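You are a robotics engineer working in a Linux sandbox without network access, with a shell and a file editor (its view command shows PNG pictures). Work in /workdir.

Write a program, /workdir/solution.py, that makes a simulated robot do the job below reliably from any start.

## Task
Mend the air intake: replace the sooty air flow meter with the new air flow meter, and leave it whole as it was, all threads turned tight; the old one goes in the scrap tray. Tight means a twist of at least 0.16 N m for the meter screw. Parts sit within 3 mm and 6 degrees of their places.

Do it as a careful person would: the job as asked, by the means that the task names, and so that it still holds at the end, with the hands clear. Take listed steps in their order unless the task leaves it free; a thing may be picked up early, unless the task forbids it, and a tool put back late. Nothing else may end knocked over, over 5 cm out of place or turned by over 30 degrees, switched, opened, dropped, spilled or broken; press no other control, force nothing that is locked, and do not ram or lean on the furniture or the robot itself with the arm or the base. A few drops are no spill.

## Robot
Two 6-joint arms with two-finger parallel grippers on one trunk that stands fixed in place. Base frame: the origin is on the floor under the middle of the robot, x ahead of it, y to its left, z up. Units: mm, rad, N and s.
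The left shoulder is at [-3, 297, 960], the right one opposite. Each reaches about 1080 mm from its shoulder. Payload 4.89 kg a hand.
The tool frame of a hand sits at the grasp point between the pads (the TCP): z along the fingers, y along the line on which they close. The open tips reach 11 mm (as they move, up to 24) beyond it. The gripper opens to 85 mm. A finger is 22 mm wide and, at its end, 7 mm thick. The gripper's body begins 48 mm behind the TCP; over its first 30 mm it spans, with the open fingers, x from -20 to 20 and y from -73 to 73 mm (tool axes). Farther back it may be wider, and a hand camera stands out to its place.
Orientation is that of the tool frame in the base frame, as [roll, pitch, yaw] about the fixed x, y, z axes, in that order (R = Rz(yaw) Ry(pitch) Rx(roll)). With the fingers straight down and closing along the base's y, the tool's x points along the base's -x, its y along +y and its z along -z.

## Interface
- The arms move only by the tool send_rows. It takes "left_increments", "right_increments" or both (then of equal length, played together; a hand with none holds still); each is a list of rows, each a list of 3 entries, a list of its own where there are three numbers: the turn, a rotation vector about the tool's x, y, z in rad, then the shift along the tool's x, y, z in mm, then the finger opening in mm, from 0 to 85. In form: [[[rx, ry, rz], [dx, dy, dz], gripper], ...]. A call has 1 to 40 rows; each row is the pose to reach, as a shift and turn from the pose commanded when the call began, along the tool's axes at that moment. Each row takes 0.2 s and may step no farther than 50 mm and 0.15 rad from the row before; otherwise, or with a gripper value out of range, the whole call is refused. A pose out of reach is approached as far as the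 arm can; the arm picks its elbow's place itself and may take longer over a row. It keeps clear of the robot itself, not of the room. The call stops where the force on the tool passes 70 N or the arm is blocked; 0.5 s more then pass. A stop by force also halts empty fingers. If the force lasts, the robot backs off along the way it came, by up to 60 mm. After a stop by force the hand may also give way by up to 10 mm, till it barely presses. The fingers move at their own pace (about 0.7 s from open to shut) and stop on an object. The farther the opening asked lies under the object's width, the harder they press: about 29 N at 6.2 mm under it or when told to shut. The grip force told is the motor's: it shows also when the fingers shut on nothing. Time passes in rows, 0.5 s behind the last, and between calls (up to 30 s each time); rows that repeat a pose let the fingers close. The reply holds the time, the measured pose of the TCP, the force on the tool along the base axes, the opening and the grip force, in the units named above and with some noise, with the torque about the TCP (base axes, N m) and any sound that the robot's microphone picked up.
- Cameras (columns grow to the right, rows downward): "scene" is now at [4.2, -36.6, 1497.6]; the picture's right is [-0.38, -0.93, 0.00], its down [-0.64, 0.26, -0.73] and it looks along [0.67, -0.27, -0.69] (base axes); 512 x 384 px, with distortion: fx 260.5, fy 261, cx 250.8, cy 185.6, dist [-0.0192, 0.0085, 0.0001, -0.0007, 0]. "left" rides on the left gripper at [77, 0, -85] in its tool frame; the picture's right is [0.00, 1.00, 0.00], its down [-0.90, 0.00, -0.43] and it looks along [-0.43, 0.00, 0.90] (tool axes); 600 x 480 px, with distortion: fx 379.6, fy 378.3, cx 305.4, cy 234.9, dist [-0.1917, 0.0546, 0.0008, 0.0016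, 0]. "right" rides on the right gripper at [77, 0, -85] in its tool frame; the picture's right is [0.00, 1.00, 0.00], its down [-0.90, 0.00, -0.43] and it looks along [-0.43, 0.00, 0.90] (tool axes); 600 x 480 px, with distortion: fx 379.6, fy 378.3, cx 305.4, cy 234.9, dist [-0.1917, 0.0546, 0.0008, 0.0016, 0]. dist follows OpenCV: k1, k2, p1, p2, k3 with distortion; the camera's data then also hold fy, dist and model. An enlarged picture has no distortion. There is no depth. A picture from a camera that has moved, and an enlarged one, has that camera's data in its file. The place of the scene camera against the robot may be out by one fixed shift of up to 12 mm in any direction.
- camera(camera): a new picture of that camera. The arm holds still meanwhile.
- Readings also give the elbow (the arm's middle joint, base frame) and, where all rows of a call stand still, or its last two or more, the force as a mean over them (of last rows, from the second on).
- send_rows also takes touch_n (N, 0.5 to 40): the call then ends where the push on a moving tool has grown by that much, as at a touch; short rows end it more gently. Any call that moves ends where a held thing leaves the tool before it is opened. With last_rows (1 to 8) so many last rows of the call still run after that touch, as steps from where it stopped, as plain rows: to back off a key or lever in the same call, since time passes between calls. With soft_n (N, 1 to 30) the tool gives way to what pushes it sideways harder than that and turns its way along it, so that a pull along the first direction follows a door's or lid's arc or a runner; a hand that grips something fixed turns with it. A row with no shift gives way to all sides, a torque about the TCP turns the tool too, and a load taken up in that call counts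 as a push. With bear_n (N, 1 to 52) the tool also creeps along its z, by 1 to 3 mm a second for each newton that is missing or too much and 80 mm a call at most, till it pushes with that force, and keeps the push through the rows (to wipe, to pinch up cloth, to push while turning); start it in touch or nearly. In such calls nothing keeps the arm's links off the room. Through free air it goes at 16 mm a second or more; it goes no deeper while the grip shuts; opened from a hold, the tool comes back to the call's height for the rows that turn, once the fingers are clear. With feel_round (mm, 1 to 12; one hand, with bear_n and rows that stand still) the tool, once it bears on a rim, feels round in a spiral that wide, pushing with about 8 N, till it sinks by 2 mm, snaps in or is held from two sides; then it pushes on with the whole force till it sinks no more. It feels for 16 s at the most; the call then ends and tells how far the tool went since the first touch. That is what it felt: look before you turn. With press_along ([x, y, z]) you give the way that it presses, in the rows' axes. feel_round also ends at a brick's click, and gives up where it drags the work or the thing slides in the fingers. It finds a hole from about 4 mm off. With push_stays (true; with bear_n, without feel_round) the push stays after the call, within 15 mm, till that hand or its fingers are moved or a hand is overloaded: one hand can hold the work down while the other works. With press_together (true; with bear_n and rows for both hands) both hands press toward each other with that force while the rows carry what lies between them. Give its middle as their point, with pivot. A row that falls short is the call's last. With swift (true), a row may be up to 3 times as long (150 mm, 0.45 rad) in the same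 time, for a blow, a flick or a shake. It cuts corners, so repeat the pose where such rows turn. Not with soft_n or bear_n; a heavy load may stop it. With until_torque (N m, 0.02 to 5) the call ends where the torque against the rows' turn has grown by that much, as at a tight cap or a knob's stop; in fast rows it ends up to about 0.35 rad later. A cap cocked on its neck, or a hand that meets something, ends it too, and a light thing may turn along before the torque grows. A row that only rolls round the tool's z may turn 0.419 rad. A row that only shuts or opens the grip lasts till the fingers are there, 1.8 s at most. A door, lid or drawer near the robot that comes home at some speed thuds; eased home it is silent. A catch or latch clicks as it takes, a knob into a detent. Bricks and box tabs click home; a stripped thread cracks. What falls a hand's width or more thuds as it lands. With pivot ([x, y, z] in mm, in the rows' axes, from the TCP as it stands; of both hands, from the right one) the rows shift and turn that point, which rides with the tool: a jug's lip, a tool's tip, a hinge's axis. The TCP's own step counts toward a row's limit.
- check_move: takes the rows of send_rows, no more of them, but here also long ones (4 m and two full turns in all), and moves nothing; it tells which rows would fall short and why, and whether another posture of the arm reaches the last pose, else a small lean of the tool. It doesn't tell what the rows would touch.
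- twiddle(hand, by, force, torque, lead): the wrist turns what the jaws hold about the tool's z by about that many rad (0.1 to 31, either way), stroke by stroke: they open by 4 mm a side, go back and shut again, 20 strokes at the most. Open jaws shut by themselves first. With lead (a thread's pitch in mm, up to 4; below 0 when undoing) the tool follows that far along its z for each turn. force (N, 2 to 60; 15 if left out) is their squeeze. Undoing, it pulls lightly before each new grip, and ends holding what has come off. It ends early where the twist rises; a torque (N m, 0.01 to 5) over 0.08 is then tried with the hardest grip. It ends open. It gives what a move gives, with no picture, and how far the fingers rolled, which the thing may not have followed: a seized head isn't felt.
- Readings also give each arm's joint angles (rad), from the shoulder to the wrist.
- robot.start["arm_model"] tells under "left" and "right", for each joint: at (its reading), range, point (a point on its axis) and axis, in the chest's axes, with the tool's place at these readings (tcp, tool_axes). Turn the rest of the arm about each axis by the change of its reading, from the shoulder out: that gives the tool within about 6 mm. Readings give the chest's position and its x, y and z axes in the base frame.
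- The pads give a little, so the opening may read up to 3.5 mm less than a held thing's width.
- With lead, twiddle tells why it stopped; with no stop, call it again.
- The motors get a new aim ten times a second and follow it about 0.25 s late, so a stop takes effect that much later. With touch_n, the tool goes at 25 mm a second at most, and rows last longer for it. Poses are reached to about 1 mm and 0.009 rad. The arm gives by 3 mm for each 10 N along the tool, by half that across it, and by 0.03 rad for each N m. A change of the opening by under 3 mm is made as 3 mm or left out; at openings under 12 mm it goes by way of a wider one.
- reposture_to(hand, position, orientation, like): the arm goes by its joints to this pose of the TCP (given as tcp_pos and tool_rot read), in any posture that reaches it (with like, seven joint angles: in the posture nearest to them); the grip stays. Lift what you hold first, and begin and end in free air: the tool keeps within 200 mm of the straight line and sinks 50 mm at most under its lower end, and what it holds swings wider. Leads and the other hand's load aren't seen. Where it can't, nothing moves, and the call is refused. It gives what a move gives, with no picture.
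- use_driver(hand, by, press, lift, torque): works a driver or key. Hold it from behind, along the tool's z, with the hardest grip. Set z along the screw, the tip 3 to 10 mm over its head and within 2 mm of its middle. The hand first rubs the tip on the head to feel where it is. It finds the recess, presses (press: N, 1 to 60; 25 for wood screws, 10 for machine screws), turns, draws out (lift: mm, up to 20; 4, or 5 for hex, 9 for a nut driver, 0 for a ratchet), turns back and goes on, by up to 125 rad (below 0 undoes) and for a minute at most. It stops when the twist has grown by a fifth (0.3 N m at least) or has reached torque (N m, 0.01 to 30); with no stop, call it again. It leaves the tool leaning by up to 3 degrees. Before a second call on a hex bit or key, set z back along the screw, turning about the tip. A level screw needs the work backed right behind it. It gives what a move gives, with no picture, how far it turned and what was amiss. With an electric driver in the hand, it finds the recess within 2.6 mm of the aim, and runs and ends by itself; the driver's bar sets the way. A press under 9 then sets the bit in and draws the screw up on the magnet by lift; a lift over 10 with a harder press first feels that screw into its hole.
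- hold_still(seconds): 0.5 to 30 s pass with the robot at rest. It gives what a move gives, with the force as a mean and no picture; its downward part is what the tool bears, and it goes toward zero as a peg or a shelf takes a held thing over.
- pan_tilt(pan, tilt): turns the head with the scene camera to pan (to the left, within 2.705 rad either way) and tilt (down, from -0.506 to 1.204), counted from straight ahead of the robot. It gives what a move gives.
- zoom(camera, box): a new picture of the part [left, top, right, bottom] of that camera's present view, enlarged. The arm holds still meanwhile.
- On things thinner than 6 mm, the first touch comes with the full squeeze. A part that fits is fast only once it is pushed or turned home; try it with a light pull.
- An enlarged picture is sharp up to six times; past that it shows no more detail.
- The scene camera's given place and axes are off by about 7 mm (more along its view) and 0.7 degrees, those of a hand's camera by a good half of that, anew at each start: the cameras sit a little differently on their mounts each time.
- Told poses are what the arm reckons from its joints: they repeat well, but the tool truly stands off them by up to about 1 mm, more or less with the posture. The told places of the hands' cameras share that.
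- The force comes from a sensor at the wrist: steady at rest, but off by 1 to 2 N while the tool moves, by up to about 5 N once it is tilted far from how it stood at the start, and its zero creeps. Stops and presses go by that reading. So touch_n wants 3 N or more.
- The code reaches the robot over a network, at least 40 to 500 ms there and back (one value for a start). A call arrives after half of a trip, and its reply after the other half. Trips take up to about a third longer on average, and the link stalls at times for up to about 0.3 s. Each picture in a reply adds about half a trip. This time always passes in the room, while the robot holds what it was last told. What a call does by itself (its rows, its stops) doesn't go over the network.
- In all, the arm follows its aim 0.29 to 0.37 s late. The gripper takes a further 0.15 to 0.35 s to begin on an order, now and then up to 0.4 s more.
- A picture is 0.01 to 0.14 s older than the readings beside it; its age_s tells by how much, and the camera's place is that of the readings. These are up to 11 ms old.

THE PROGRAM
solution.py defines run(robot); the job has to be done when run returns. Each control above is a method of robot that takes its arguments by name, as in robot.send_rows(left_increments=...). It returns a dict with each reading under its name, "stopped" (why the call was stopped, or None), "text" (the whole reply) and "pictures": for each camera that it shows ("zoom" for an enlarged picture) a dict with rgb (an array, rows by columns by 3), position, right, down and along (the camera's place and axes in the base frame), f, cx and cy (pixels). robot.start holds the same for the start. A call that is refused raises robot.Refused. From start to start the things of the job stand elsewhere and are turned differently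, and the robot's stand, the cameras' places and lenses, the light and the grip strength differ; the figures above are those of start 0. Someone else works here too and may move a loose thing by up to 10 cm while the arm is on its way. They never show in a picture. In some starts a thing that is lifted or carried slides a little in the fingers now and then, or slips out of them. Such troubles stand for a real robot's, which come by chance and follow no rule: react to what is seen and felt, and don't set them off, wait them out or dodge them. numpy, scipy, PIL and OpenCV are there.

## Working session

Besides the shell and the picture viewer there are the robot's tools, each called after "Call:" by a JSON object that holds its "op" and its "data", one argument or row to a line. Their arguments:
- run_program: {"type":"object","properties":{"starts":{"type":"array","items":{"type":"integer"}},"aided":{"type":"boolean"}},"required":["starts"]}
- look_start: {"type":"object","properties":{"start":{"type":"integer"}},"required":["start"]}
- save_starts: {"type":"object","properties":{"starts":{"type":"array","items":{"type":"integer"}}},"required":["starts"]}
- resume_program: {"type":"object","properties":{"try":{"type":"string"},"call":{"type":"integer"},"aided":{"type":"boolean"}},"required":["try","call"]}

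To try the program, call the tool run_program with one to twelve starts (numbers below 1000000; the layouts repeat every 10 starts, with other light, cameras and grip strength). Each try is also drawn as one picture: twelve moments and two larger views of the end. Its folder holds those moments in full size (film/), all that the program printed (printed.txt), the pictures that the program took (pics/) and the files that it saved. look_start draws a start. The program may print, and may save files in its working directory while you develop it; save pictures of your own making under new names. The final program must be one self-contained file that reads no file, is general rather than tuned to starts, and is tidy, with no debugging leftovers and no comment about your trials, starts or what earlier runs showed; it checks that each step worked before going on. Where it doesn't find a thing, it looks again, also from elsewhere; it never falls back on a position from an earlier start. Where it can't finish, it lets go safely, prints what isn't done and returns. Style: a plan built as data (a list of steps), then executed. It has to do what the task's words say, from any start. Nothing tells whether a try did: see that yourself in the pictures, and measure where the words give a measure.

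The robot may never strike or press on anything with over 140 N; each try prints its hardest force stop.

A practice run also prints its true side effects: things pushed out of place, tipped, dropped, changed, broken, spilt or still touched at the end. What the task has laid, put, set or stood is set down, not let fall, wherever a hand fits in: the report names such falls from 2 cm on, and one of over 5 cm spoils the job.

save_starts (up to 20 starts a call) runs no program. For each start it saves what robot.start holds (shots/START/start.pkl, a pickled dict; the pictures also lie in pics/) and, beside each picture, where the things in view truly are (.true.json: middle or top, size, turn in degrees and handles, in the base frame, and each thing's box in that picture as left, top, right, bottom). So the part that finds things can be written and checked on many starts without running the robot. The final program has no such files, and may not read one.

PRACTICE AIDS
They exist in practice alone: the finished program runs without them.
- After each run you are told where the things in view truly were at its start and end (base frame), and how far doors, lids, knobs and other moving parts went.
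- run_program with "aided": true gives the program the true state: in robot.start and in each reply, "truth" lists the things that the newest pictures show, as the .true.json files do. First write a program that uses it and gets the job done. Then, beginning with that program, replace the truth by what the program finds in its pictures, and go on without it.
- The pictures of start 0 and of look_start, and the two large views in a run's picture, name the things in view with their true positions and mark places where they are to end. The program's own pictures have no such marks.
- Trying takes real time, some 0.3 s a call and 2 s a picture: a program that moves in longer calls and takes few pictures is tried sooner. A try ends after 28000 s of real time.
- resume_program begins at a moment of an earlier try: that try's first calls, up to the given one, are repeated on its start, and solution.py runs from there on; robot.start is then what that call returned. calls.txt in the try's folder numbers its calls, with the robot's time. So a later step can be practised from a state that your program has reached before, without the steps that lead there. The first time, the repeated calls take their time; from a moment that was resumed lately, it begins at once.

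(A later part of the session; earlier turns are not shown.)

```bash
cd /workdir/dev; cat p00_head.py p10_arm.py p35_things.py
```

```text
"""Replace the sooty air flow meter of the air intake with the new one."""
import collections
import functools
import itertools
import math

import cv2
import numpy as np
from scipy import ndimage
from scipy.optimize import least_squares
from scipy.spatial import ConvexHull
from scipy.spatial.transform import Rotation


# ---------------------------------------------------------------- geometry

UP = np.array([0.0, 0.0, 1.0])
CAMERA_AT = np.array([77.0, 0.0, -85.0])
GIVE = 0.3  # mm that an arm gives along the tool for each N


class Trouble(Exception):
    """A step did not work out."""


class Cramped(Trouble):
    """The fingers cannot get round a thing."""


class Slipped(Trouble):
    """The thing in the fingers has left them, at about the given pose."""

    def __init__(self, name, pose):
        super().__init__(f"the {name} slipped out of the fingers")
        self.name, self.pose = name, pose


def unit(v):
    v = np.asarray(v, float)
    return v / np.linalg.norm(v)


def turn(vector):
    return Rotation.from_rotvec(vector).as_matrix()


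def turn_of(matrix):
    return Rotation.from_matrix(matrix).as_rotvec()


def rz(angle):
    return turn([0.0, 0.0, angle])


def heading(yaw):
    return np.array([math.cos(yaw), math.sin(yaw), 0.0])


def yaw_of(v):
    return math.atan2(v[1], v[0])


def wrap(angle, period=2 * math.pi):
    return (angle + period / 2) % period - period / 2


def flat(v):
    return np.array([v[0], v[1], 0.0])


def at_height(p, z):
    return np.array([p[0], p[1], z])


def facing(yaw, lean=0.0):
    """Tool axes with the fingers down, leaning towards yaw, and the camera behind them."""
    return rz(yaw + math.pi) @ np.diag([1.0, -1.0, -1.0]) @ turn([0.0, -lean, 0.0])


def finger_reach(width):
    """How far the finger tips stand beyond the TCP at this opening."""
    return 24.0 - 57.15 + math.sqrt(57.15 ** 2 - (width / 2 - 6.5) ** 2)


class Pose:
    """Where a thing is: its origin and its axes."""

    def __init__(self, p, R=None):
        self.p, self.R = np.array(p, float), np.eye(3) if R is None else np.array(R, float)

    def __call__(self, points):
        return np.asarray(points, float) @ self.R.T + self.p

    def __matmul__(self, other):
        return Pose(self(other.p), self.R @ other.R)

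    def inverse(self):
        return Pose(-self.p @ self.R, self.R.T)

    @property
    def yaw(self):
        return yaw_of(self.R[:, 0])

    @property
    def tilt(self):
        return math.acos(min(1.0, max(-1.0, self.R[2, 2])))

    def moved(self, shift):
        return Pose(self.p + shift, self.R)

    def backed(self, distance):
        """The same pose, that far back along its own z."""
        return self.moved(-distance * self.R[:, 2])


class Chain:
    """Kinematics of one arm, from the model that the robot gives."""

    def __init__(self, model, chest, axes):
        self.used = [i for i, a in enumerate(model["axis"]) if np.linalg.norm(a) > 0.5]
        self.zero = np.array(model["at"])[self.used]
        self.range = np.array(model["range"])[self.used]
        self.points = np.array(model["point"])[self.used] @ axes + chest
        self.axes = np.array([unit(model["axis"][i]) for i in self.used]) @ axes
        self.tcp = np.array(model["tcp"]) @ axes + chest
        self.tool = Rotation.from_matrix(axes.T @ np.array(model["tool_axes"]).T).as_matrix()
        self.roll_sign = math.copysign(1.0, self.axes[5] @ self.tool[:, 2])
        self.span = np.linalg.norm(np.diff(np.vstack([self.points[1:], self.tcp]), axis=0), axis=1).sum()

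    def forward(self, q):
        turns = turn(self.axes * (q - self.zero)[:, None])
        R, t, points, axes = np.eye(3), np.zeros(3), [], []
        for point, axis, step in zip(self.points, self.axes, turns):
            points.append(R @ point + t)
            axes.append(R @ axis)
            t = t + R @ (point - step @ point)
            R = R @ step
        return R @ self.tcp + t, R @ self.tool, np.array(points), np.array(axes)

    def solve(self, tool, q):
        """Joint angles near q for a pose, or None. The last joint is left unbounded."""
        low, high = self.range[:, 0].copy(), self.range[:, 1].copy()
        low[2], low[5], high[5] = 0.12, -20.0, 20.0
        q = np.clip(q, low, high)
        for _ in range(40):
            here, axes_now, points, axes = self.forward(q)
            miss = np.r_[tool.p - here, 300 * turn_of(tool.R @ axes_now.T)]
            if np.linalg.norm(miss) < 0.3:
                return q
            J = np.c_[np.cross(axes, here - points), 300 * axes].T
            step = np.linalg.solve(J.T @ J + 25 * np.eye(6), J.T @ miss)
            q = np.clip(q + step * min(1.0, 0.4 / np.abs(step).max()), low, high)
        return None

    def allows(self, q, margin=0.04):
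        return q is not None and np.all(q > self.range[:, 0] + margin) and np.all(q < self.range[:, 1] - margin)

    def posture(self, tool):
        """Joint angles for a pose in the usual elbow-up posture, or None if out of reach."""
        if np.linalg.norm(tool.p - self.points[1]) > self.span:
            return None
        q = self.solve(tool, self.zero)
        if q is not None:
            q[5] = wrap(q[5])
        return q if self.allows(q, 0.08) else None

    def line(self, start, q, goal):
        """A straight move as a function of 0 to 1, rolled the way round that the last joint
        allows, and the angle that it turns through."""
        z = start.R.T @ goal.R[:, 2]
        swing = np.cross(UP, z)
        swing *= math.atan2(np.linalg.norm(swing), z[2]) / max(np.linalg.norm(swing), 1e-9)
        roll = turn_of((start.R @ turn(swing)).T @ goal.R)[2]

        def along(s):
            return Pose(start.p + s * (goal.p - start.p), start.R @ turn(s * swing) @ rz(s * roll))

        if abs(q[5]) + abs(roll) + np.linalg.norm(swing) > 2.0:
            for s in (0.25, 0.5, 0.75, 1.0):
                solved = self.solve(along(s), q)
                q = q if solved is None else solved
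            if abs(q[5]) > math.pi:
                roll -= math.copysign(2 * math.pi, q[5]) * self.roll_sign
        return along, math.hypot(np.linalg.norm(swing), roll)


# ---------------------------------------------------------------- one arm

class Arm:
    """One arm with its gripper: moves in base coordinates and keeps the newest readings."""

    def __init__(self, robot, side):
        self.robot, self.side = robot, side
        start = robot.start
        self.chain = Chain(start["arm_model"][side], np.array(start["chest position"], float),
                           np.array(start["chest axes"], float))
        self.base = flat(self.chain.points[0])
        self.read(start)
        self.opening = min(85.0, self.width)
        self.aim, self.landings = self.tool, 1
        self.load = self.stopped = None

    def read(self, reply):
        self.tool = Pose(reply[self.side + "_tcp_pos"],
                         Rotation.from_euler("xyz", reply[self.side + "_tool_rot"]).as_matrix())
        self.force = np.array(reply[self.side + "_contact_force"], float)
        self.moment = np.array(reply[self.side + "_moment"], float)
        self.width = float(reply[self.side + "_width"])
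        self.q = np.array(reply[self.side + "_joint angles"], float)[self.chain.used]
        return reply

    @property
    def roll(self):
        """How far the last joint has turned the tool about its z."""
        return self.chain.roll_sign * self.q[5]

    def call(self, name, **arguments):
        """Use a control that moves this arm; raises Slipped if its load has gone."""
        try:
            reply = self.read(getattr(self.robot, name)(**arguments))
        except self.robot.Refused as refusal:
            raise Trouble(f"the robot refused {name}: {refusal}")
        self.aim, self.landings, self.stopped = self.tool, 1, reply["stopped"]
        self.check_load()
        return reply

    def check_load(self):
        if self.load and self.width < 0.6 * self.load.width:
            lost, self.load = self.load, None
            raise Slipped(lost.name, self.tool @ lost.in_hand)

    def send(self, rows, **options):
        """Play rows of (turn, shift) in the tool's axes. Each call lands a little off its aim,
        so the commanded pose is tracked as a running mean of the landings."""
        aim, landings = self.aim @ Pose(rows[-1][1], turn(rows[-1][0])), self.landings
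        reply = self.call("send_rows", **self.increments(rows), **options)
        off, twist = self.tool.p - aim.p, turn_of(aim.R.T @ self.tool.R)
        if reply["stopped"]:
            return reply
        if "bear_n" in options:
            self.aim, self.landings = aim.backed(-(off - GIVE * self.force) @ aim.R[:, 2]), landings
        elif np.linalg.norm(off) < 1.6 and np.linalg.norm(twist) < 0.025:
            self.landings = min(landings + 1, 4)
            self.aim = Pose(aim.p + off / self.landings, aim.R @ turn(twist / self.landings))
        return reply

    def path(self, goals, step, pace):
        """Poses on straight lines through some goals, at most step mm and pace rad apart."""
        poses, start, q = [], self.aim, self.q
        for goal in goals:
            along, angle = self.chain.line(start, q, goal)
            n = max(1, math.ceil(max(np.linalg.norm(goal.p - start.p) / step, angle / pace)))
            poses += [along(k / n) for k in range(1, n + 1)]
            start, q = goal, self.chain.posture(goal)
            q = self.q if q is None else q
        return poses

    def rows_to(self, poses):
        """Rows through some poses; their turns run on past half a turn without a jump."""
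        rows, last = [], np.zeros(3)
        for row in (self.aim.inverse() @ pose for pose in poses):
            short = turn_of(row.R)
            last = short - 2 * math.pi * unit(short) if np.linalg.norm(short - last) > math.pi else short
            rows.append((last, row.p))
        return rows

    def increments(self, rows):
        return {self.side + "_increments": [[[float(x) for x in r], [float(x) for x in d], self.opening] for r, d in rows]}

    def reaches(self, goals):
        """Whether the robot, which keeps clear of itself, would let the arm through some poses."""
        try:
            reply = self.robot.check_move(**self.increments(self.rows_to(self.path(goals, 90.0, 0.35)[:40])))
        except self.robot.Refused:
            return False
        return "would fall short" not in reply["text"]

    def move(self, *goals, step, **options):
        """Go along straight lines through some poses; returns why it stopped, or None."""
        poses = self.path(goals, step, 0.14)
        for first in range(0, len(poses), 40):
            stopped = self.send(self.rows_to(poses[first:first + 40]), **options)["stopped"]
            if stopped:
                return stopped
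        return None

    def arrives(self, goals, step=None, within=2.5):
        """A move through free air; returns whether it ends that close to the last pose."""
        for way in (goals, goals[-1:]):
            stopped = self.move(*way, step=step or (32.0 if self.load else 45.0))
            if stopped:
                raise Trouble(f"the {self.side} arm was stopped: {stopped}")
            miss = goals[-1].inverse() @ self.tool
            off = max(np.linalg.norm(miss.p), 85.0 * np.linalg.norm(turn_of(miss.R)))
            if not within < off < 30.0:
                break
        return off <= within

    def go(self, goal, step=None):
        if not self.arrives([goal], step):
            raise Trouble(f"the {self.side} arm does not reach {np.round(goal.p)}")

    def feel(self, goal, force=5.0, step=3.0):
        """Go towards a pose till something is touched; returns how far short it stopped."""
        start = self.tool.p
        self.move(goal, step=step, touch_n=force)
        return float((goal.p - self.tool.p) @ unit(goal.p - start))

    def grip(self, opening):
        self.opening = float(opening)
        self.send([(np.zeros(3), np.zeros(3))])
        return self.width

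    def rest(self, seconds=0.5):
        """The mean force while the robot stands still."""
        self.read(self.robot.hold_still(seconds=seconds))
        self.check_load()
        return self.force


# ---------------------------------------------------------------- the things of the job

def pipe(radius, x, z):
    return lathe([(radius, x[0]), (radius, x[1])], sides=16)[:, [2, 0, 1]] + [0, 0, z]


# A meter's origin lies on its probe's axis under the flange; y points to the connector.
EARS = np.array([[-25.0, 5.0, 0.0], [24.0, -11.0, 0.0]])
EAR_TOP, PROBE, HEAD_TOP = 6.2, 44.0, 18.0
METER = [block((-13.7, 13.7), (-12.7, 12.7), (0, 17.8), 1.5), block((-11.6, 11.6), (10, 26.8), (4.3, 13.6), 1.4),
         lathe([(8.0, 0), (8.0, 2.1 - PROBE), (5.9, -PROBE)], sides=20),
         slab([(-13, -11.4), (-13, 11.7), (-22, 10.1), (-22, 0.6)], (0, 6.1)),
         slab([(13, -11.2), (13, 11.0), (21, -7.1), (21, -16.1)], (0, 6.1))]
METER += [lathe([(6.5, 0), (6.5, 6.1)], x, y, 16) for x, y, _ in EARS]

# The intake shares the frame of the meter that sits in it.
SEAT = 95.0
INTAKE = [block((-141, 104), (-60, 60), (-SEAT, 6 - SEAT)), pipe(35, (-50, 90), -42), pipe(41, (-132, -48), -42),
          block((68, 76), (-44, 44), (-89, 2))]

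# A screw's origin is the middle of its head's top, which stands this high over a meter's flange.
SCREW_TIGHT, SCREW_FREE = 10.2, 15.0
SCREW_HEAD, SCREW_LENGTH, SCREW_RING, PITCH = 9.0, 15.5, 3.25, 0.8
RECESS, STROKE, TIGHT = 3.4, 1.5 * math.pi, 0.16
SCREW = [lathe([(3.8, 0), (4.5, -1), (4.5, -3.7)], sides=12), lathe([(2.5, -3.7), (2.5, -SCREW_LENGTH)], sides=12)]

# The driver's origin is its tip; its flats face y and every 60 degrees from there.
HEXAGON = [15.25 * heading(k * math.pi / 3)[:2] for k in range(6)]
HANDLE = [np.vstack([slab(HEXAGON, (79.5, 119.2)), lathe([(13.4, 75.4), (12.9, 122.5), (9.5, 126.2)], sides=18)]),
          lathe([(11.0, 56), (12.3, 60.6), (10.6, 69)], sides=18)]
HANDLE_MIDDLE = 100.0
SHANK = [lathe([(2.8, 6.6), (3, 7.5), (3, 56)], sides=16)]
DRIVER = HANDLE + [lathe([(0.8, 0), (3, 7), (3, 56)], sides=12)]

# What stands on the bench has its origin on the bench.
STAND_TOP, STAND_HOLE = 50.0, 9.75
STAND = [block((-42, 42), (-70, 70), (0, STAND_TOP))]
STAND_HOLES = np.array([[0.0, -36.0, STAND_TOP], [0.0, 36.0, STAND_TOP]])
RACK_TOP, RACK_DEPTH, RACK_HOLE = 60.0, 55.0, 3.4
RACK = [block((-45, 45), (-30, 30), (0, RACK_TOP)), block((-45, 45), (-70, -30), (0, 20))]
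TRAY_FLOOR = 4.0
TRAY = [block((-68, 68), (-53, 53), (0, TRAY_FLOOR))]
TRAY += [block(x, y, (0, 25)) for s in (-1, 1) for x, y in (((s * 62, s * 69), (-50, 50)), ((-65, 65), (s * 47, s * 54)))]
LEAFLET = [np.array([[x, y, z] for x in (-210, 210) for y, z in ((0, 0), (160, 0), (153, 265))], float)]
BENCH = [block((-3000, 3000), (-3000, 3000), (-100, 0))]

Kind = collections.namedtuple("Kind", "parts seen feature levels height period")
KINDS = {
    "stand": Kind(STAND, STAND, warmth, np.arange(0.1, 0.6, 0.07), 0.0, math.pi),
    "rack": Kind(RACK, RACK, warmth, np.arange(0.1, 0.6, 0.07), 0.0, 2 * math.pi),
    "tray": Kind(TRAY, [np.vstack(TRAY)], redness, np.arange(0.35, 0.9, 0.13), 0.0, math.pi),
    "leaflet": Kind(LEAFLET, [LEAFLET[0][[0, 2, 3, 5]]], whiteness, np.arange(0.1, 0.9, 0.04), 0.0, 2 * math.pi),
    "intake": Kind(INTAKE, INTAKE, blackness, np.arange(0.2, 1.2, 0.14), SEAT, 2 * math.pi),
    "driver": Kind(DRIVER, HANDLE, greenness, np.arange(0.2, 0.65, 0.1), RACK_TOP - RACK_DEPTH, 0.1),
    "new meter": Kind(METER, METER, greyness, np.arange(-0.4, 1.8, 0.15), None, None),
    "old meter": Kind(METER, METER, drabness, np.arange(-0.1, 1.0, 0.15), None, None),
}
EDGES = {"driver": (greenness, 0.05), "new meter": (darkness, 0.08), "old meter": (drabness, 0.08)}

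Grasp = collections.namedtuple("Grasp", "tool width cost")


def grasp_at(tips, along, closing, width, cost=0.0):
    """A grasp in a thing's frame: where the shut finger tips are, and the ways in which the
    fingers point and close."""
    along, closing = unit(along), unit(closing)
    axes = np.column_stack([np.cross(closing, along), closing, along])
    return Grasp(Pose(np.asarray(tips, float) - finger_reach(width) * along, axes), width, cost)


def head_grasps():
    """Across a meter's head above the wings, or from the head's back to the connector's end."""
    for side in (-1, 1):
        for angle in np.radians(np.arange(-90, 91, 15)):
            s, c = math.sin(angle), math.cos(angle)
            yield grasp_at([0, -6 * s, 8 + 11 * abs(s)], [0, -s, -c], [side, 0, 0], 28.0, 0.1)
            if angle < 1.4:
                yield grasp_at([-9 * s, 7, 3.8 + 11 * abs(s)], [-s, 0, -c], [0, side, 0], 40.0)


def probe_grasps():
    """Across a meter's probe, or from its end to the head's top: good only for moving the meter."""
    for side, angle in itertools.product((-1, 1), np.radians(np.arange(7, 360, 15))):
        inward = heading(angle)
        yield grasp_at(4.5 * inward + (HEAD_TOP - PROBE) / 2 * UP, inward, side * UP, HEAD_TOP + PROBE, 0.4)
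        for pitch, depth in ((-0.35, 32.0), (0.0, 31.0), (0.0, 23.0), (0.0, 15.5), (0.4, 28.0), (0.8, 28.0)):
            along = math.cos(pitch) * inward + math.sin(pitch) * UP
            yield grasp_at(4.5 * along - depth * UP, along, side * np.cross(inward, UP), 16.0, 0.3)


def ear_grasps():
    """On the faces of an ear, with the fingers beside the head: good only for moving the meter."""
    body = Solid(METER[:3], Pose(np.zeros(3)))
    for ear, side, angle in itertools.product(EARS, (-1, 1), np.radians(np.arange(7, 360, 15))):
        along, across = heading(angle), heading(angle + math.pi / 2)
        for aside in (0.0, 4.0, -4.0, 7.0, -7.0):
            tips = ear + EAR_TOP / 2 * UP + 4.0 * along + aside * across
            fingers = [tips + x * across - back * along + z * UP for x in (-11, 0, 11) for back in (0, 15, 30, 45) for z in (-5, 5)]
            if body.distance(np.array(fingers)).min() > 2.0:
                yield grasp_at(tips, along, side * UP, EAR_TOP, 0.7)
                break


HEAD_GRASPS = list(head_grasps())
METER_GRASPS = HEAD_GRASPS + list(probe_grasps()) + list(ear_grasps())
RACK_LEANS = np.radians(np.arange(0, 51, 5))


def driver_grasps(leans):
    """On the handle, best on its flats, with the fingers leaning away from the blade's line."""
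    for k, lean, depth in itertools.product(range(12), leans, (13.0, 8.0, 3.0)):
        closing = heading(math.pi / 2 + k * math.pi / 6)
        along = math.sin(lean) * np.cross(closing, UP) - math.cos(lean) * UP
        tips = (HANDLE_MIDDLE + 2.0 - 14.0 * math.cos(lean) ** 8) * UP + depth * along
        yield grasp_at(tips, along, closing, 30.5 if k % 2 else 27.0, 1.0 * (k % 2) + (13.0 - depth) / 10)


def drives_well(in_hand, width):
    """Whether the driver sits in the fingers straight and deep enough, and on its flats."""
    return in_hand.tilt > math.pi - 0.07 and np.linalg.norm(in_hand.p[:2]) < 4.5 and in_hand.p[2] < 116.0 and width < 29.0


class Load:
    """What a hand holds: its pose in the tool's frame, and the opening at which it is held."""

    def __init__(self, name, parts, in_hand, width):
        self.name, self.parts, self.in_hand, self.width = name, parts, in_hand, width
        self.points, self.handle = skin(parts, 7.0), in_hand

    def square_handle(self, width):
        """The opening tells whether the pads lie on the flats of the driver's handle or on its edges."""
        off = yaw_of(self.handle.R[1]) - (math.pi / 2 if width < 29.0 else 0.0)
        twist = Pose(np.zeros(3), rz(wrap(off, math.pi / 3)))
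        self.in_hand, self.handle, self.width = self.in_hand @ twist, self.handle @ twist, width


# What points up in a meter that lies at rest; the first, with the connector up, is the handiest.
RESTS = [(0.13, 0.98, 0.15), (0.0, -0.93, 0.37), (0.57, -0.72, 0.39), (-0.82, -0.49, 0.3)]


def lying_meters(place, rests=RESTS):
    """Poses at which a meter rests on its probe's end and one side of its head, about a place."""
    corners = np.vstack(METER)
    poses = []
    for up in map(unit, rests):
        axes = turn(math.acos(up[2]) * unit(np.cross(up, UP)))
        turned = corners @ axes.T
        origin = -at_height((turned.min(axis=0) + turned.max(axis=0)) / 2, turned[:, 2].min())
        poses += [Pose(place, rz(yaw)) @ Pose(origin, axes) for yaw in np.radians(np.arange(0, 360, 30))]
    return poses
```

```bash
cd /workdir/dev; cat p60_job.py p90_plan.py
```

```text
# ---------------------------------------------------------------- the job

def lean_of(tool):
    return math.acos(min(1.0, -tool.R[2, 2]))


def spun(pose, count):
    """A pose turned about the upright through its origin in so many even steps."""
    return [Pose(pose.p, rz(2 * math.pi * k / count) @ pose.R) for k in range(count)]


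class Job:
    """The steps of the job. Each looks at how things stand, so it can be begun again after a trouble."""

    def __init__(self, robot):
        self.room = Room()
        self.left, self.right = Arm(robot, "left"), Arm(robot, "right")
        self.sight = Sight(robot, self.room, self.right)
        self.depot = self.left_post = self.driver_yaw = None
        self.heads = [None, None]

    # ---- taking and letting go

    def fits_hand(self, tool, opening, name, least=2.0):
        """The least gap on the way in along the fingers, and out upwards; None if it is too small."""
        poses = [tool, tool.backed(20.0), tool.backed(55.0), tool.moved(25.0 * UP), tool.moved(65.0 * UP)]
        gap = self.room.hand_gap(tool, opening - 12.0, (name,))
        for pose in poses:
            if gap > least:
                gap = min(gap, self.room.clearance(self.right, pose, opening, (name,), loaded=False))
        return gap if gap > least else None

    def awkward(self, tool):
        """A cost for leaning fingers and past failures, and a small one for a far reach and a camera on the far side."""
        wrist = flat(tool.backed(240.0).p - self.right.base)
        cost = lean_of(tool) ** 2 + 0.5 * self.room.failures_near(tool)
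        return cost + max(0.0, np.linalg.norm(wrist) - 600.0) / 2000.0 + 0.02 * (tool.R[:, 0] @ unit(wrist))

    def best_place(self, name, in_hand, width, targets, steepest=1.3):
        """Of some poses for a held thing, the one that the hand reaches best, with its cost."""
        best = (math.inf, None)
        tools = [(target, target @ in_hand.inverse()) for target in targets]
        for cost, target, tool in sorted(((self.awkward(tool), target, tool) for target, tool in tools
                                          if lean_of(tool) < steepest), key=lambda t: t[0]):
            if cost + 0.15 > best[0]:
                break
            gap = self.fits_hand(tool, width + 14.0, name)
            if gap is not None and cost + 1.5 / gap < best[0]:
                best = (cost + 1.5 / gap, target)
        return best

    def choose_grasp(self, name, pose, *wishes, steepest=1.3):
        """The grasp on a thing at a pose that serves best to bring it to another. A wish is some
        grasps and some such poses; the first wish that can be met counts."""
        for grasps, targets in wishes:
            best = (math.inf, None)
            for cost, grasp in sorted(((grasp.cost + self.awkward(pose @ grasp.tool), grasp) for grasp in grasps
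                                       if lean_of(pose @ grasp.tool) < 1.0), key=lambda option: option[0]):
                gap = self.fits_hand(pose @ grasp.tool, grasp.width + 14.0, name) if cost < best[0] else None
                if gap is not None and cost + 1.5 / gap < best[0]:
                    cost += 1.5 / gap + self.best_place(name, grasp.tool.inverse(), grasp.width, targets, steepest)[0]
                    best = (cost, grasp) if cost < best[0] else best
            if best[1]:
                return best[1]
        raise Cramped(f"the hand cannot get at the {name}")

    def nudge(self, name):
        """Push a lying thing along the bench with shut fingers, to where it has more room."""
        arm, room, thing = self.right, self.room, self.room.things[name]
        points = thing.pose(skin(KINDS[name].seen, 7.0))
        middle, finger = at_height(points.mean(axis=0), self.sight.level + 5.0), np.vstack(hand_balls(0.0)[:2])[:, :3]

        def gap(shift):
            return room.gap(np.c_[points + shift, np.zeros(len(points))], (name, "bench"))

        ways = [way for way in map(heading, np.radians(np.arange(0, 360, 15)))
                if min(gap(s * way) for s in (8, 20, 32, 45)) > min(gap(0.0), 0.0) - 1.5
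                and self.sight.over_bench(middle + 130.0 * way)]
        ways.sort(key=lambda way: -min(gap(45.0 * way), 40.0) - 15.0 * way @ unit(flat(arm.base - middle)))
        for way, lean, swing in itertools.product(ways, (0.0, 0.35, 0.7), np.radians([0, 30, -30, 60, -60, 90, -90])):
            axes = facing(yaw_of(middle - arm.base) + swing, lean)
            start = Pose(middle + 11.0 * math.sin(lean) * UP, axes).backed(finger_reach(0.0))
            while min(thing.distance(start(finger) + z * UP).min() for z in (0.0, 10.0, 20.0)) < 4.0:
                start = start.moved(-2.0 * way)
            path = [start.moved(s * way + z * UP) for s in (0.0, 25.0, 50.0) for z in (0.0, 30.0, 70.0)]
            if all(room.clearance(arm, tool, 0.0, (name,)) > 2.0 for tool in path):
                room.travel(arm, path[2], 0.0)
                if arm.feel(start, 6.0, 5.0) < 2.0:
                    arm.feel(path[-3], 8.0, 4.0)
                    room.put(name, thing.pose.moved(flat(arm.tool.p - start.p)))
                    arm.go(arm.aim.moved(-3.0 * way))
                arm.go(arm.aim.moved(70.0 * UP), step=15.0)
                arm.grip(50.0)
                return
        raise Trouble(f"the hand can neither take nor push the {name}")

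    def take(self, name, grasp):
        """Close the right hand on a thing."""
        arm, tool = self.right, self.room[name] @ grasp.tool
        self.room.travel(arm, tool.backed(55.0), grasp.width + 14.0)
        if not self.seated(name) and not self.sight.still_there(name):
            raise Trouble(f"the {name} is no longer where it was")
        if arm.feel(tool, 6.0, 5.0) > 2.0:
            self.room.failures.append(tool)
            raise Trouble(f"the fingers met something on the way to the {name}")
        miss = (tool.inverse() @ arm.tool).p
        width = arm.grip(0.0)
        if not grasp.width - 4.0 < width < grasp.width + 4.0:
            arm.grip(grasp.width + 14.0)
            raise Trouble(f"the fingers closed to {width} mm, not on the {name}")
        arm.load = Load(name, KINDS[name].parts, grasp.tool.inverse().moved(-miss * [1, 0, 1]), width)
        self.room.remove(name)

    def lift(self, height, force=15.0):
        if self.right.feel(self.right.aim.moved(height * UP), force, 5.0) > 3.0:
            raise Trouble(f"the {self.right.load.name} does not come free")

    def tool_for(self, pose):
        """The tool pose that brings the right hand's load to a pose."""
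        return pose @ self.right.load.in_hand.inverse()

    def place_for_load(self, targets, steepest=1.3):
        load = self.right.load
        return self.best_place(load.name, load.in_hand, load.width, targets, steepest)[1]

    def let_go(self, back=55.0):
        arm = self.right
        load, arm.load = arm.load, None
        self.room.put(load.name, arm.tool @ load.in_hand, load.parts)
        arm.grip(load.width + 14.0)
        arm.go(arm.aim.backed(back), step=12.0)

    def bring_over(self, name, places, height):
        """Bring the load that high over the best of some places on a standing thing, which may
        have been moved. Returns the place, or None if the hand reaches none as it holds the load."""
        for fresh in (False, True):
            place = self.place_for_load(places())
            if place is None:
                return None
            self.room.travel(self.right, self.tool_for(place.moved(height * UP)))
            if fresh or self.sight.still_stands(name):
                return place
            self.sight.find_standing(name)

    def inspect_load(self):
        """Measure how the driver or a meter sits in the fingers, against the bare bench."""
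        arm, load = self.right, self.right.load
        stand, is_driver = self.room["stand"].p, load.name == "driver"
        for spot in self.sight.free_spots(45.0 if is_driver else 70.0, (self.depot.p + stand) / 2 if self.depot else stand)[:20]:
            for swing in np.radians([0, 45, -45, 90, -90, 135, -135, 180]):
                axes = rz(swing) @ arm.aim.R
                ray, height = axes @ (load.in_hand.p - CAMERA_AT), 45.0 if is_driver else 90.0
                tool = Pose(at_height(spot + ray * height / min(ray[2], -60.0), spot[2] + height) - axes @ load.in_hand.p, axes)
                if self.room.clearance(arm, tool) > 20.0:
                    self.room.travel(arm, tool)
                    return self.sight.inspect_driver() if is_driver else self.sight.inspect_meter()
        raise Trouble(f"there is no bare place over which to look at the {load.name}")

    def lower(self, place, early=12.0):
        """Lower the load till it rests, about at a pose, and let it go."""
        arm = self.right
        if arm.feel(self.tool_for(place.moved(-8.0 * UP)), 5.0, 2.5) > 8.0 + early:
            raise Trouble(f"the {arm.load.name} met something on its way down")
        if not arm.stopped and arm.force[2] < 2.0:
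            raise Trouble(f"there is nothing under the {arm.load.name}")
        self.let_go()

    def lose(self, name, pose):
        """Note that a thing has slipped out; a meter over the intake's bore has most likely sunk into it."""
        self.room.remove(name)
        self.sight.lost[name] = pose
        if name.endswith("meter") and self.in_bore(pose):
            self.room.put(name, self.room["intake"].moved(5.0 * UP))

    def recover(self):
        """After a trouble: let things settle, and get the right hand out of any narrow place."""
        arm = self.right
        arm.rest(1.5)
        if not arm.load and arm.opening == 0.0:
            arm.grip(min(85.0, arm.width + 14.0))
        if self.room.clearance(arm, arm.tool, q=arm.q) > 15.0:
            return
        if not arm.load:
            arm.feel(arm.aim.backed(45.0), 25.0, 5.0)
        elif arm.feel(arm.aim.moved(60.0 * UP), 35.0, 5.0) > 15.0 and arm.stopped:
            if not arm.load.name.endswith("meter"):
                raise Trouble(f"the {arm.load.name} is stuck")
            self.let_go()

    def set_down(self):
        """Set whatever the right hand holds, but for the driver, down on bare bench."""
        arm = self.right
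        if arm.load and arm.load.name != "driver":
            for spot in self.sight.free_spots(70.0, arm.tool.p)[:1]:
                self.room.travel(arm, Pose(spot + 130.0 * UP, facing(yaw_of(spot - arm.base))))
            self.release(arm)

    def release(self, arm):
        """Lower a hand till it touches, and open it."""
        arm.feel(Pose(at_height(arm.aim.p, self.sight.level), arm.aim.R), 5.0, 5.0)
        arm.load = None
        arm.grip(50.0)
        arm.feel(arm.aim.moved(100.0 * UP), 20.0, 5.0)

    def clear_hands(self):
        for arm in (self.right, self.left):
            if arm.load:
                self.release(arm)
        self.sight.park(self.right)
        self.park_left()

    # ---- the first look

    def survey(self):
        self.park_left()
        self.sight.survey()

    def calibrate(self):
        self.sight.calibrate()

    def find_seat(self):
        self.heads = self.sight.find_seat()

    # ---- the meters

    def stand_places(self):
        return [pose for hole in self.room["stand"](STAND_HOLES) for pose in spun(Pose(hole), 24)]

    def in_bore(self, meter):
        off = meter.p - self.room["intake"].p
        return np.linalg.norm(flat(off)) < 3.0 and off[2] < PROBE + 25.0

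    def seated(self, name):
        return name in self.room and self.in_bore(self.room[name])

    def stand_new_meter(self):
        """Stand the new meter upright in a hole of the meter stand."""
        arm, name = self.right, "new meter"
        for _ in range(5):
            if arm.load:
                self.lay_handier()
            if self.sight.in_stand(self.sight.find_near(name)):
                return
            self.take_meter(name, HEAD_GRASPS, self.stand_places())
            self.lift(65.0)
            place = self.bring_over("stand", self.stand_places, PROBE + 16.0)
            if place and abs(arm.width - arm.load.width) < 1.5:
                self.lower(place, 4.0)
        raise Trouble("the new meter does not stand in the stand")

    def handy_places(self):
        """Sets of poses for a meter in the open, those first from which it is best stood upright."""
        base, stand = self.right.base, self.room["stand"].p
        spots = self.sight.free_spots(80.0, stand + 200.0 * unit(flat(base - stand)))[:12:4]
        for rests, facing_base in ((RESTS[:1], 0.3), (RESTS[:3], 0.3), (RESTS, -1.0)):
            yield [pose for spot in spots for pose in lying_meters(spot, rests)
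                   if pose.R[:, 2] @ unit(flat(base - spot)) > facing_base]

    def take_meter(self, name, grasps, targets):
        """Take a meter so that it can be brought to one of some poses, or else into the open."""
        handy = [(METER_GRASPS, places) for places in self.handy_places()]
        try:
            self.take(name, self.choose_grasp(name, self.room[name], (grasps, targets), *handy))
        except Cramped:
            if not self.seated(name):
                self.nudge(name)
            raise

    def lay_handier(self):
        """Lay the held meter down in the open, to take it anew."""
        for places in self.handy_places():
            place = self.place_for_load(places)
            if place:
                self.room.travel(self.right, self.tool_for(place.moved(35.0 * UP)))
                return self.lower(place, 30.0)
        raise Trouble("there is no room to lay the meter down")

    def tray_places(self):
        return lying_meters(self.room["tray"](TRAY_FLOOR * UP))

    def press_home(self, name):
        """Press with shut fingers on the meter in the intake; their height tells whether it is home."""
        arm, seat = self.right, self.room["intake"]
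        tool = Pose(seat((HEAD_TOP + finger_reach(0.0)) * UP), facing(yaw_of(seat.p - arm.base)))
        self.room.travel(arm, tool.moved(50.0 * UP), 0.0)
        arm.feel(tool.moved(-14.0 * UP), 6.0, 4.0)
        if -4.0 < arm.tool.p[2] - tool.p[2] < 25.0:
            arm.send([(np.zeros(3), np.zeros(3))] * 10, bear_n=30.0)
        high = arm.tool.p[2] - tool.p[2]
        arm.move(tool.moved(50.0 * UP), step=12.0)
        arm.grip(50.0)
        if not -4.0 < high < 25.0:
            self.room.remove(name)
            self.sight.lost[name] = seat
        if abs(high) > 2.5:
            raise Trouble(f"the {name} does not sit in the intake")
        self.room.put(name, seat)

    def scrap_old_meter(self):
        """Pull the old meter out and lay it in the scrap tray."""
        arm, name = self.right, "old meter"
        for _ in range(4):
            if not arm.load:
                if self.sight.tray_holds_meter() and name in self.room and not self.seated(name):
                    return
                if not self.seated(name):
                    self.sight.find_near(name)
                elif self.room[name].p[2] > self.room["intake"].p[2] + 1.0:
                    self.press_home(name)
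                self.take_meter(name, HEAD_GRASPS if self.seated(name) else METER_GRASPS, self.tray_places())
                self.lift(65.0, 30.0)
            place = self.bring_over("tray", self.tray_places, 40.0)
            if place:
                self.lower(place, 20.0)
            else:
                self.lay_handier()
        raise Trouble("the old meter does not lie in the tray")

    def fit_new_meter(self):
        """Take the new meter, with the screws in its ears, from the stand and push it home in the intake."""
        arm, name, seat = self.right, "new meter", self.room["intake"]
        if not self.seated(name):
            if arm.load:
                self.inspect_load()
            else:
                self.stand_new_meter()
                upright = [grasp for grasp in HEAD_GRASPS if grasp.width > 35.0 and lean_of(grasp.tool) < 0.1]
                self.take(name, self.choose_grasp(name, self.room[name], (upright, [seat])))
                self.lift(70.0)
            self.room.travel(arm, self.tool_for(seat.moved((PROBE + 20.0) * UP)))
            if arm.feel(self.tool_for(seat.moved((PROBE - 14.0) * UP)), 6.0, 2.0) > 3.0:
                raise Trouble("the new meter does not go into the intake")
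            arm.feel(self.tool_for(seat.moved(-9.0 * UP)), 35.0, 2.0)
            self.let_go()
        self.press_home(name)
        self.heads = [self.sight.see_screw(seat, k) for k in range(2)]
        if any(head is None for head in self.heads):
            raise Trouble("a screw is missing from the new meter")


# ---------------------------------------------------------------- the plan

ATTEMPTS = 10
PLAN = [
    ("look over the bench", Job.survey),
    ("calibrate the hand's camera", Job.calibrate),
    ("find the old meter in the intake", Job.find_seat),
    ("stand the new meter in the meter stand", Job.stand_new_meter),
    ("choose where to pass the driver", Job.choose_depot),
    ("bring the left hand there", Job.ready_left),
    ("fetch the driver", Job.fetch_driver),
    ("undo the first screw", Job.undo_screw, 0),
    ("undo the second screw", Job.undo_screw, 1),
    ("move the first screw to the new meter", Job.move_screw, 0),
    ("move the second screw to the new meter", Job.move_screw, 1),
    ("lay the old meter in the scrap tray", Job.scrap_old_meter),
    ("push the new meter home", Job.fit_new_meter),
    ("drive the first screw tight", Job.drive_screw, 0),
    ("drive the second screw tight", Job.drive_screw, 1),
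    ("stand the driver in its rack", Job.return_driver),
    ("take the hands clear", Job.clear_hands),
]
GIVE_UP = [("set down what is held", Job.set_down)] + PLAN[-2:]


def carry_out(job, title, step, *arguments):
    """Do one step, again after a trouble; returns whether it worked."""
    for attempt in range(ATTEMPTS):
        try:
            if attempt:
                job.recover()
            step(job, *arguments)
            return True
        except Exception as trouble:
            print(f"{title}: {trouble}")
            if isinstance(trouble, Slipped):
                job.lose(trouble.name, trouble.pose)
    return False


def run(robot):
    job = Job(robot)
    for number, step in enumerate(PLAN):
        if not carry_out(job, *step):
            tidied = [step for step in GIVE_UP if carry_out(job, *step)]
            print("Not done: " + "; ".join(step[0] for step in PLAN[number:] if step not in tidied) + ".")
            return
    print("Done.")
```

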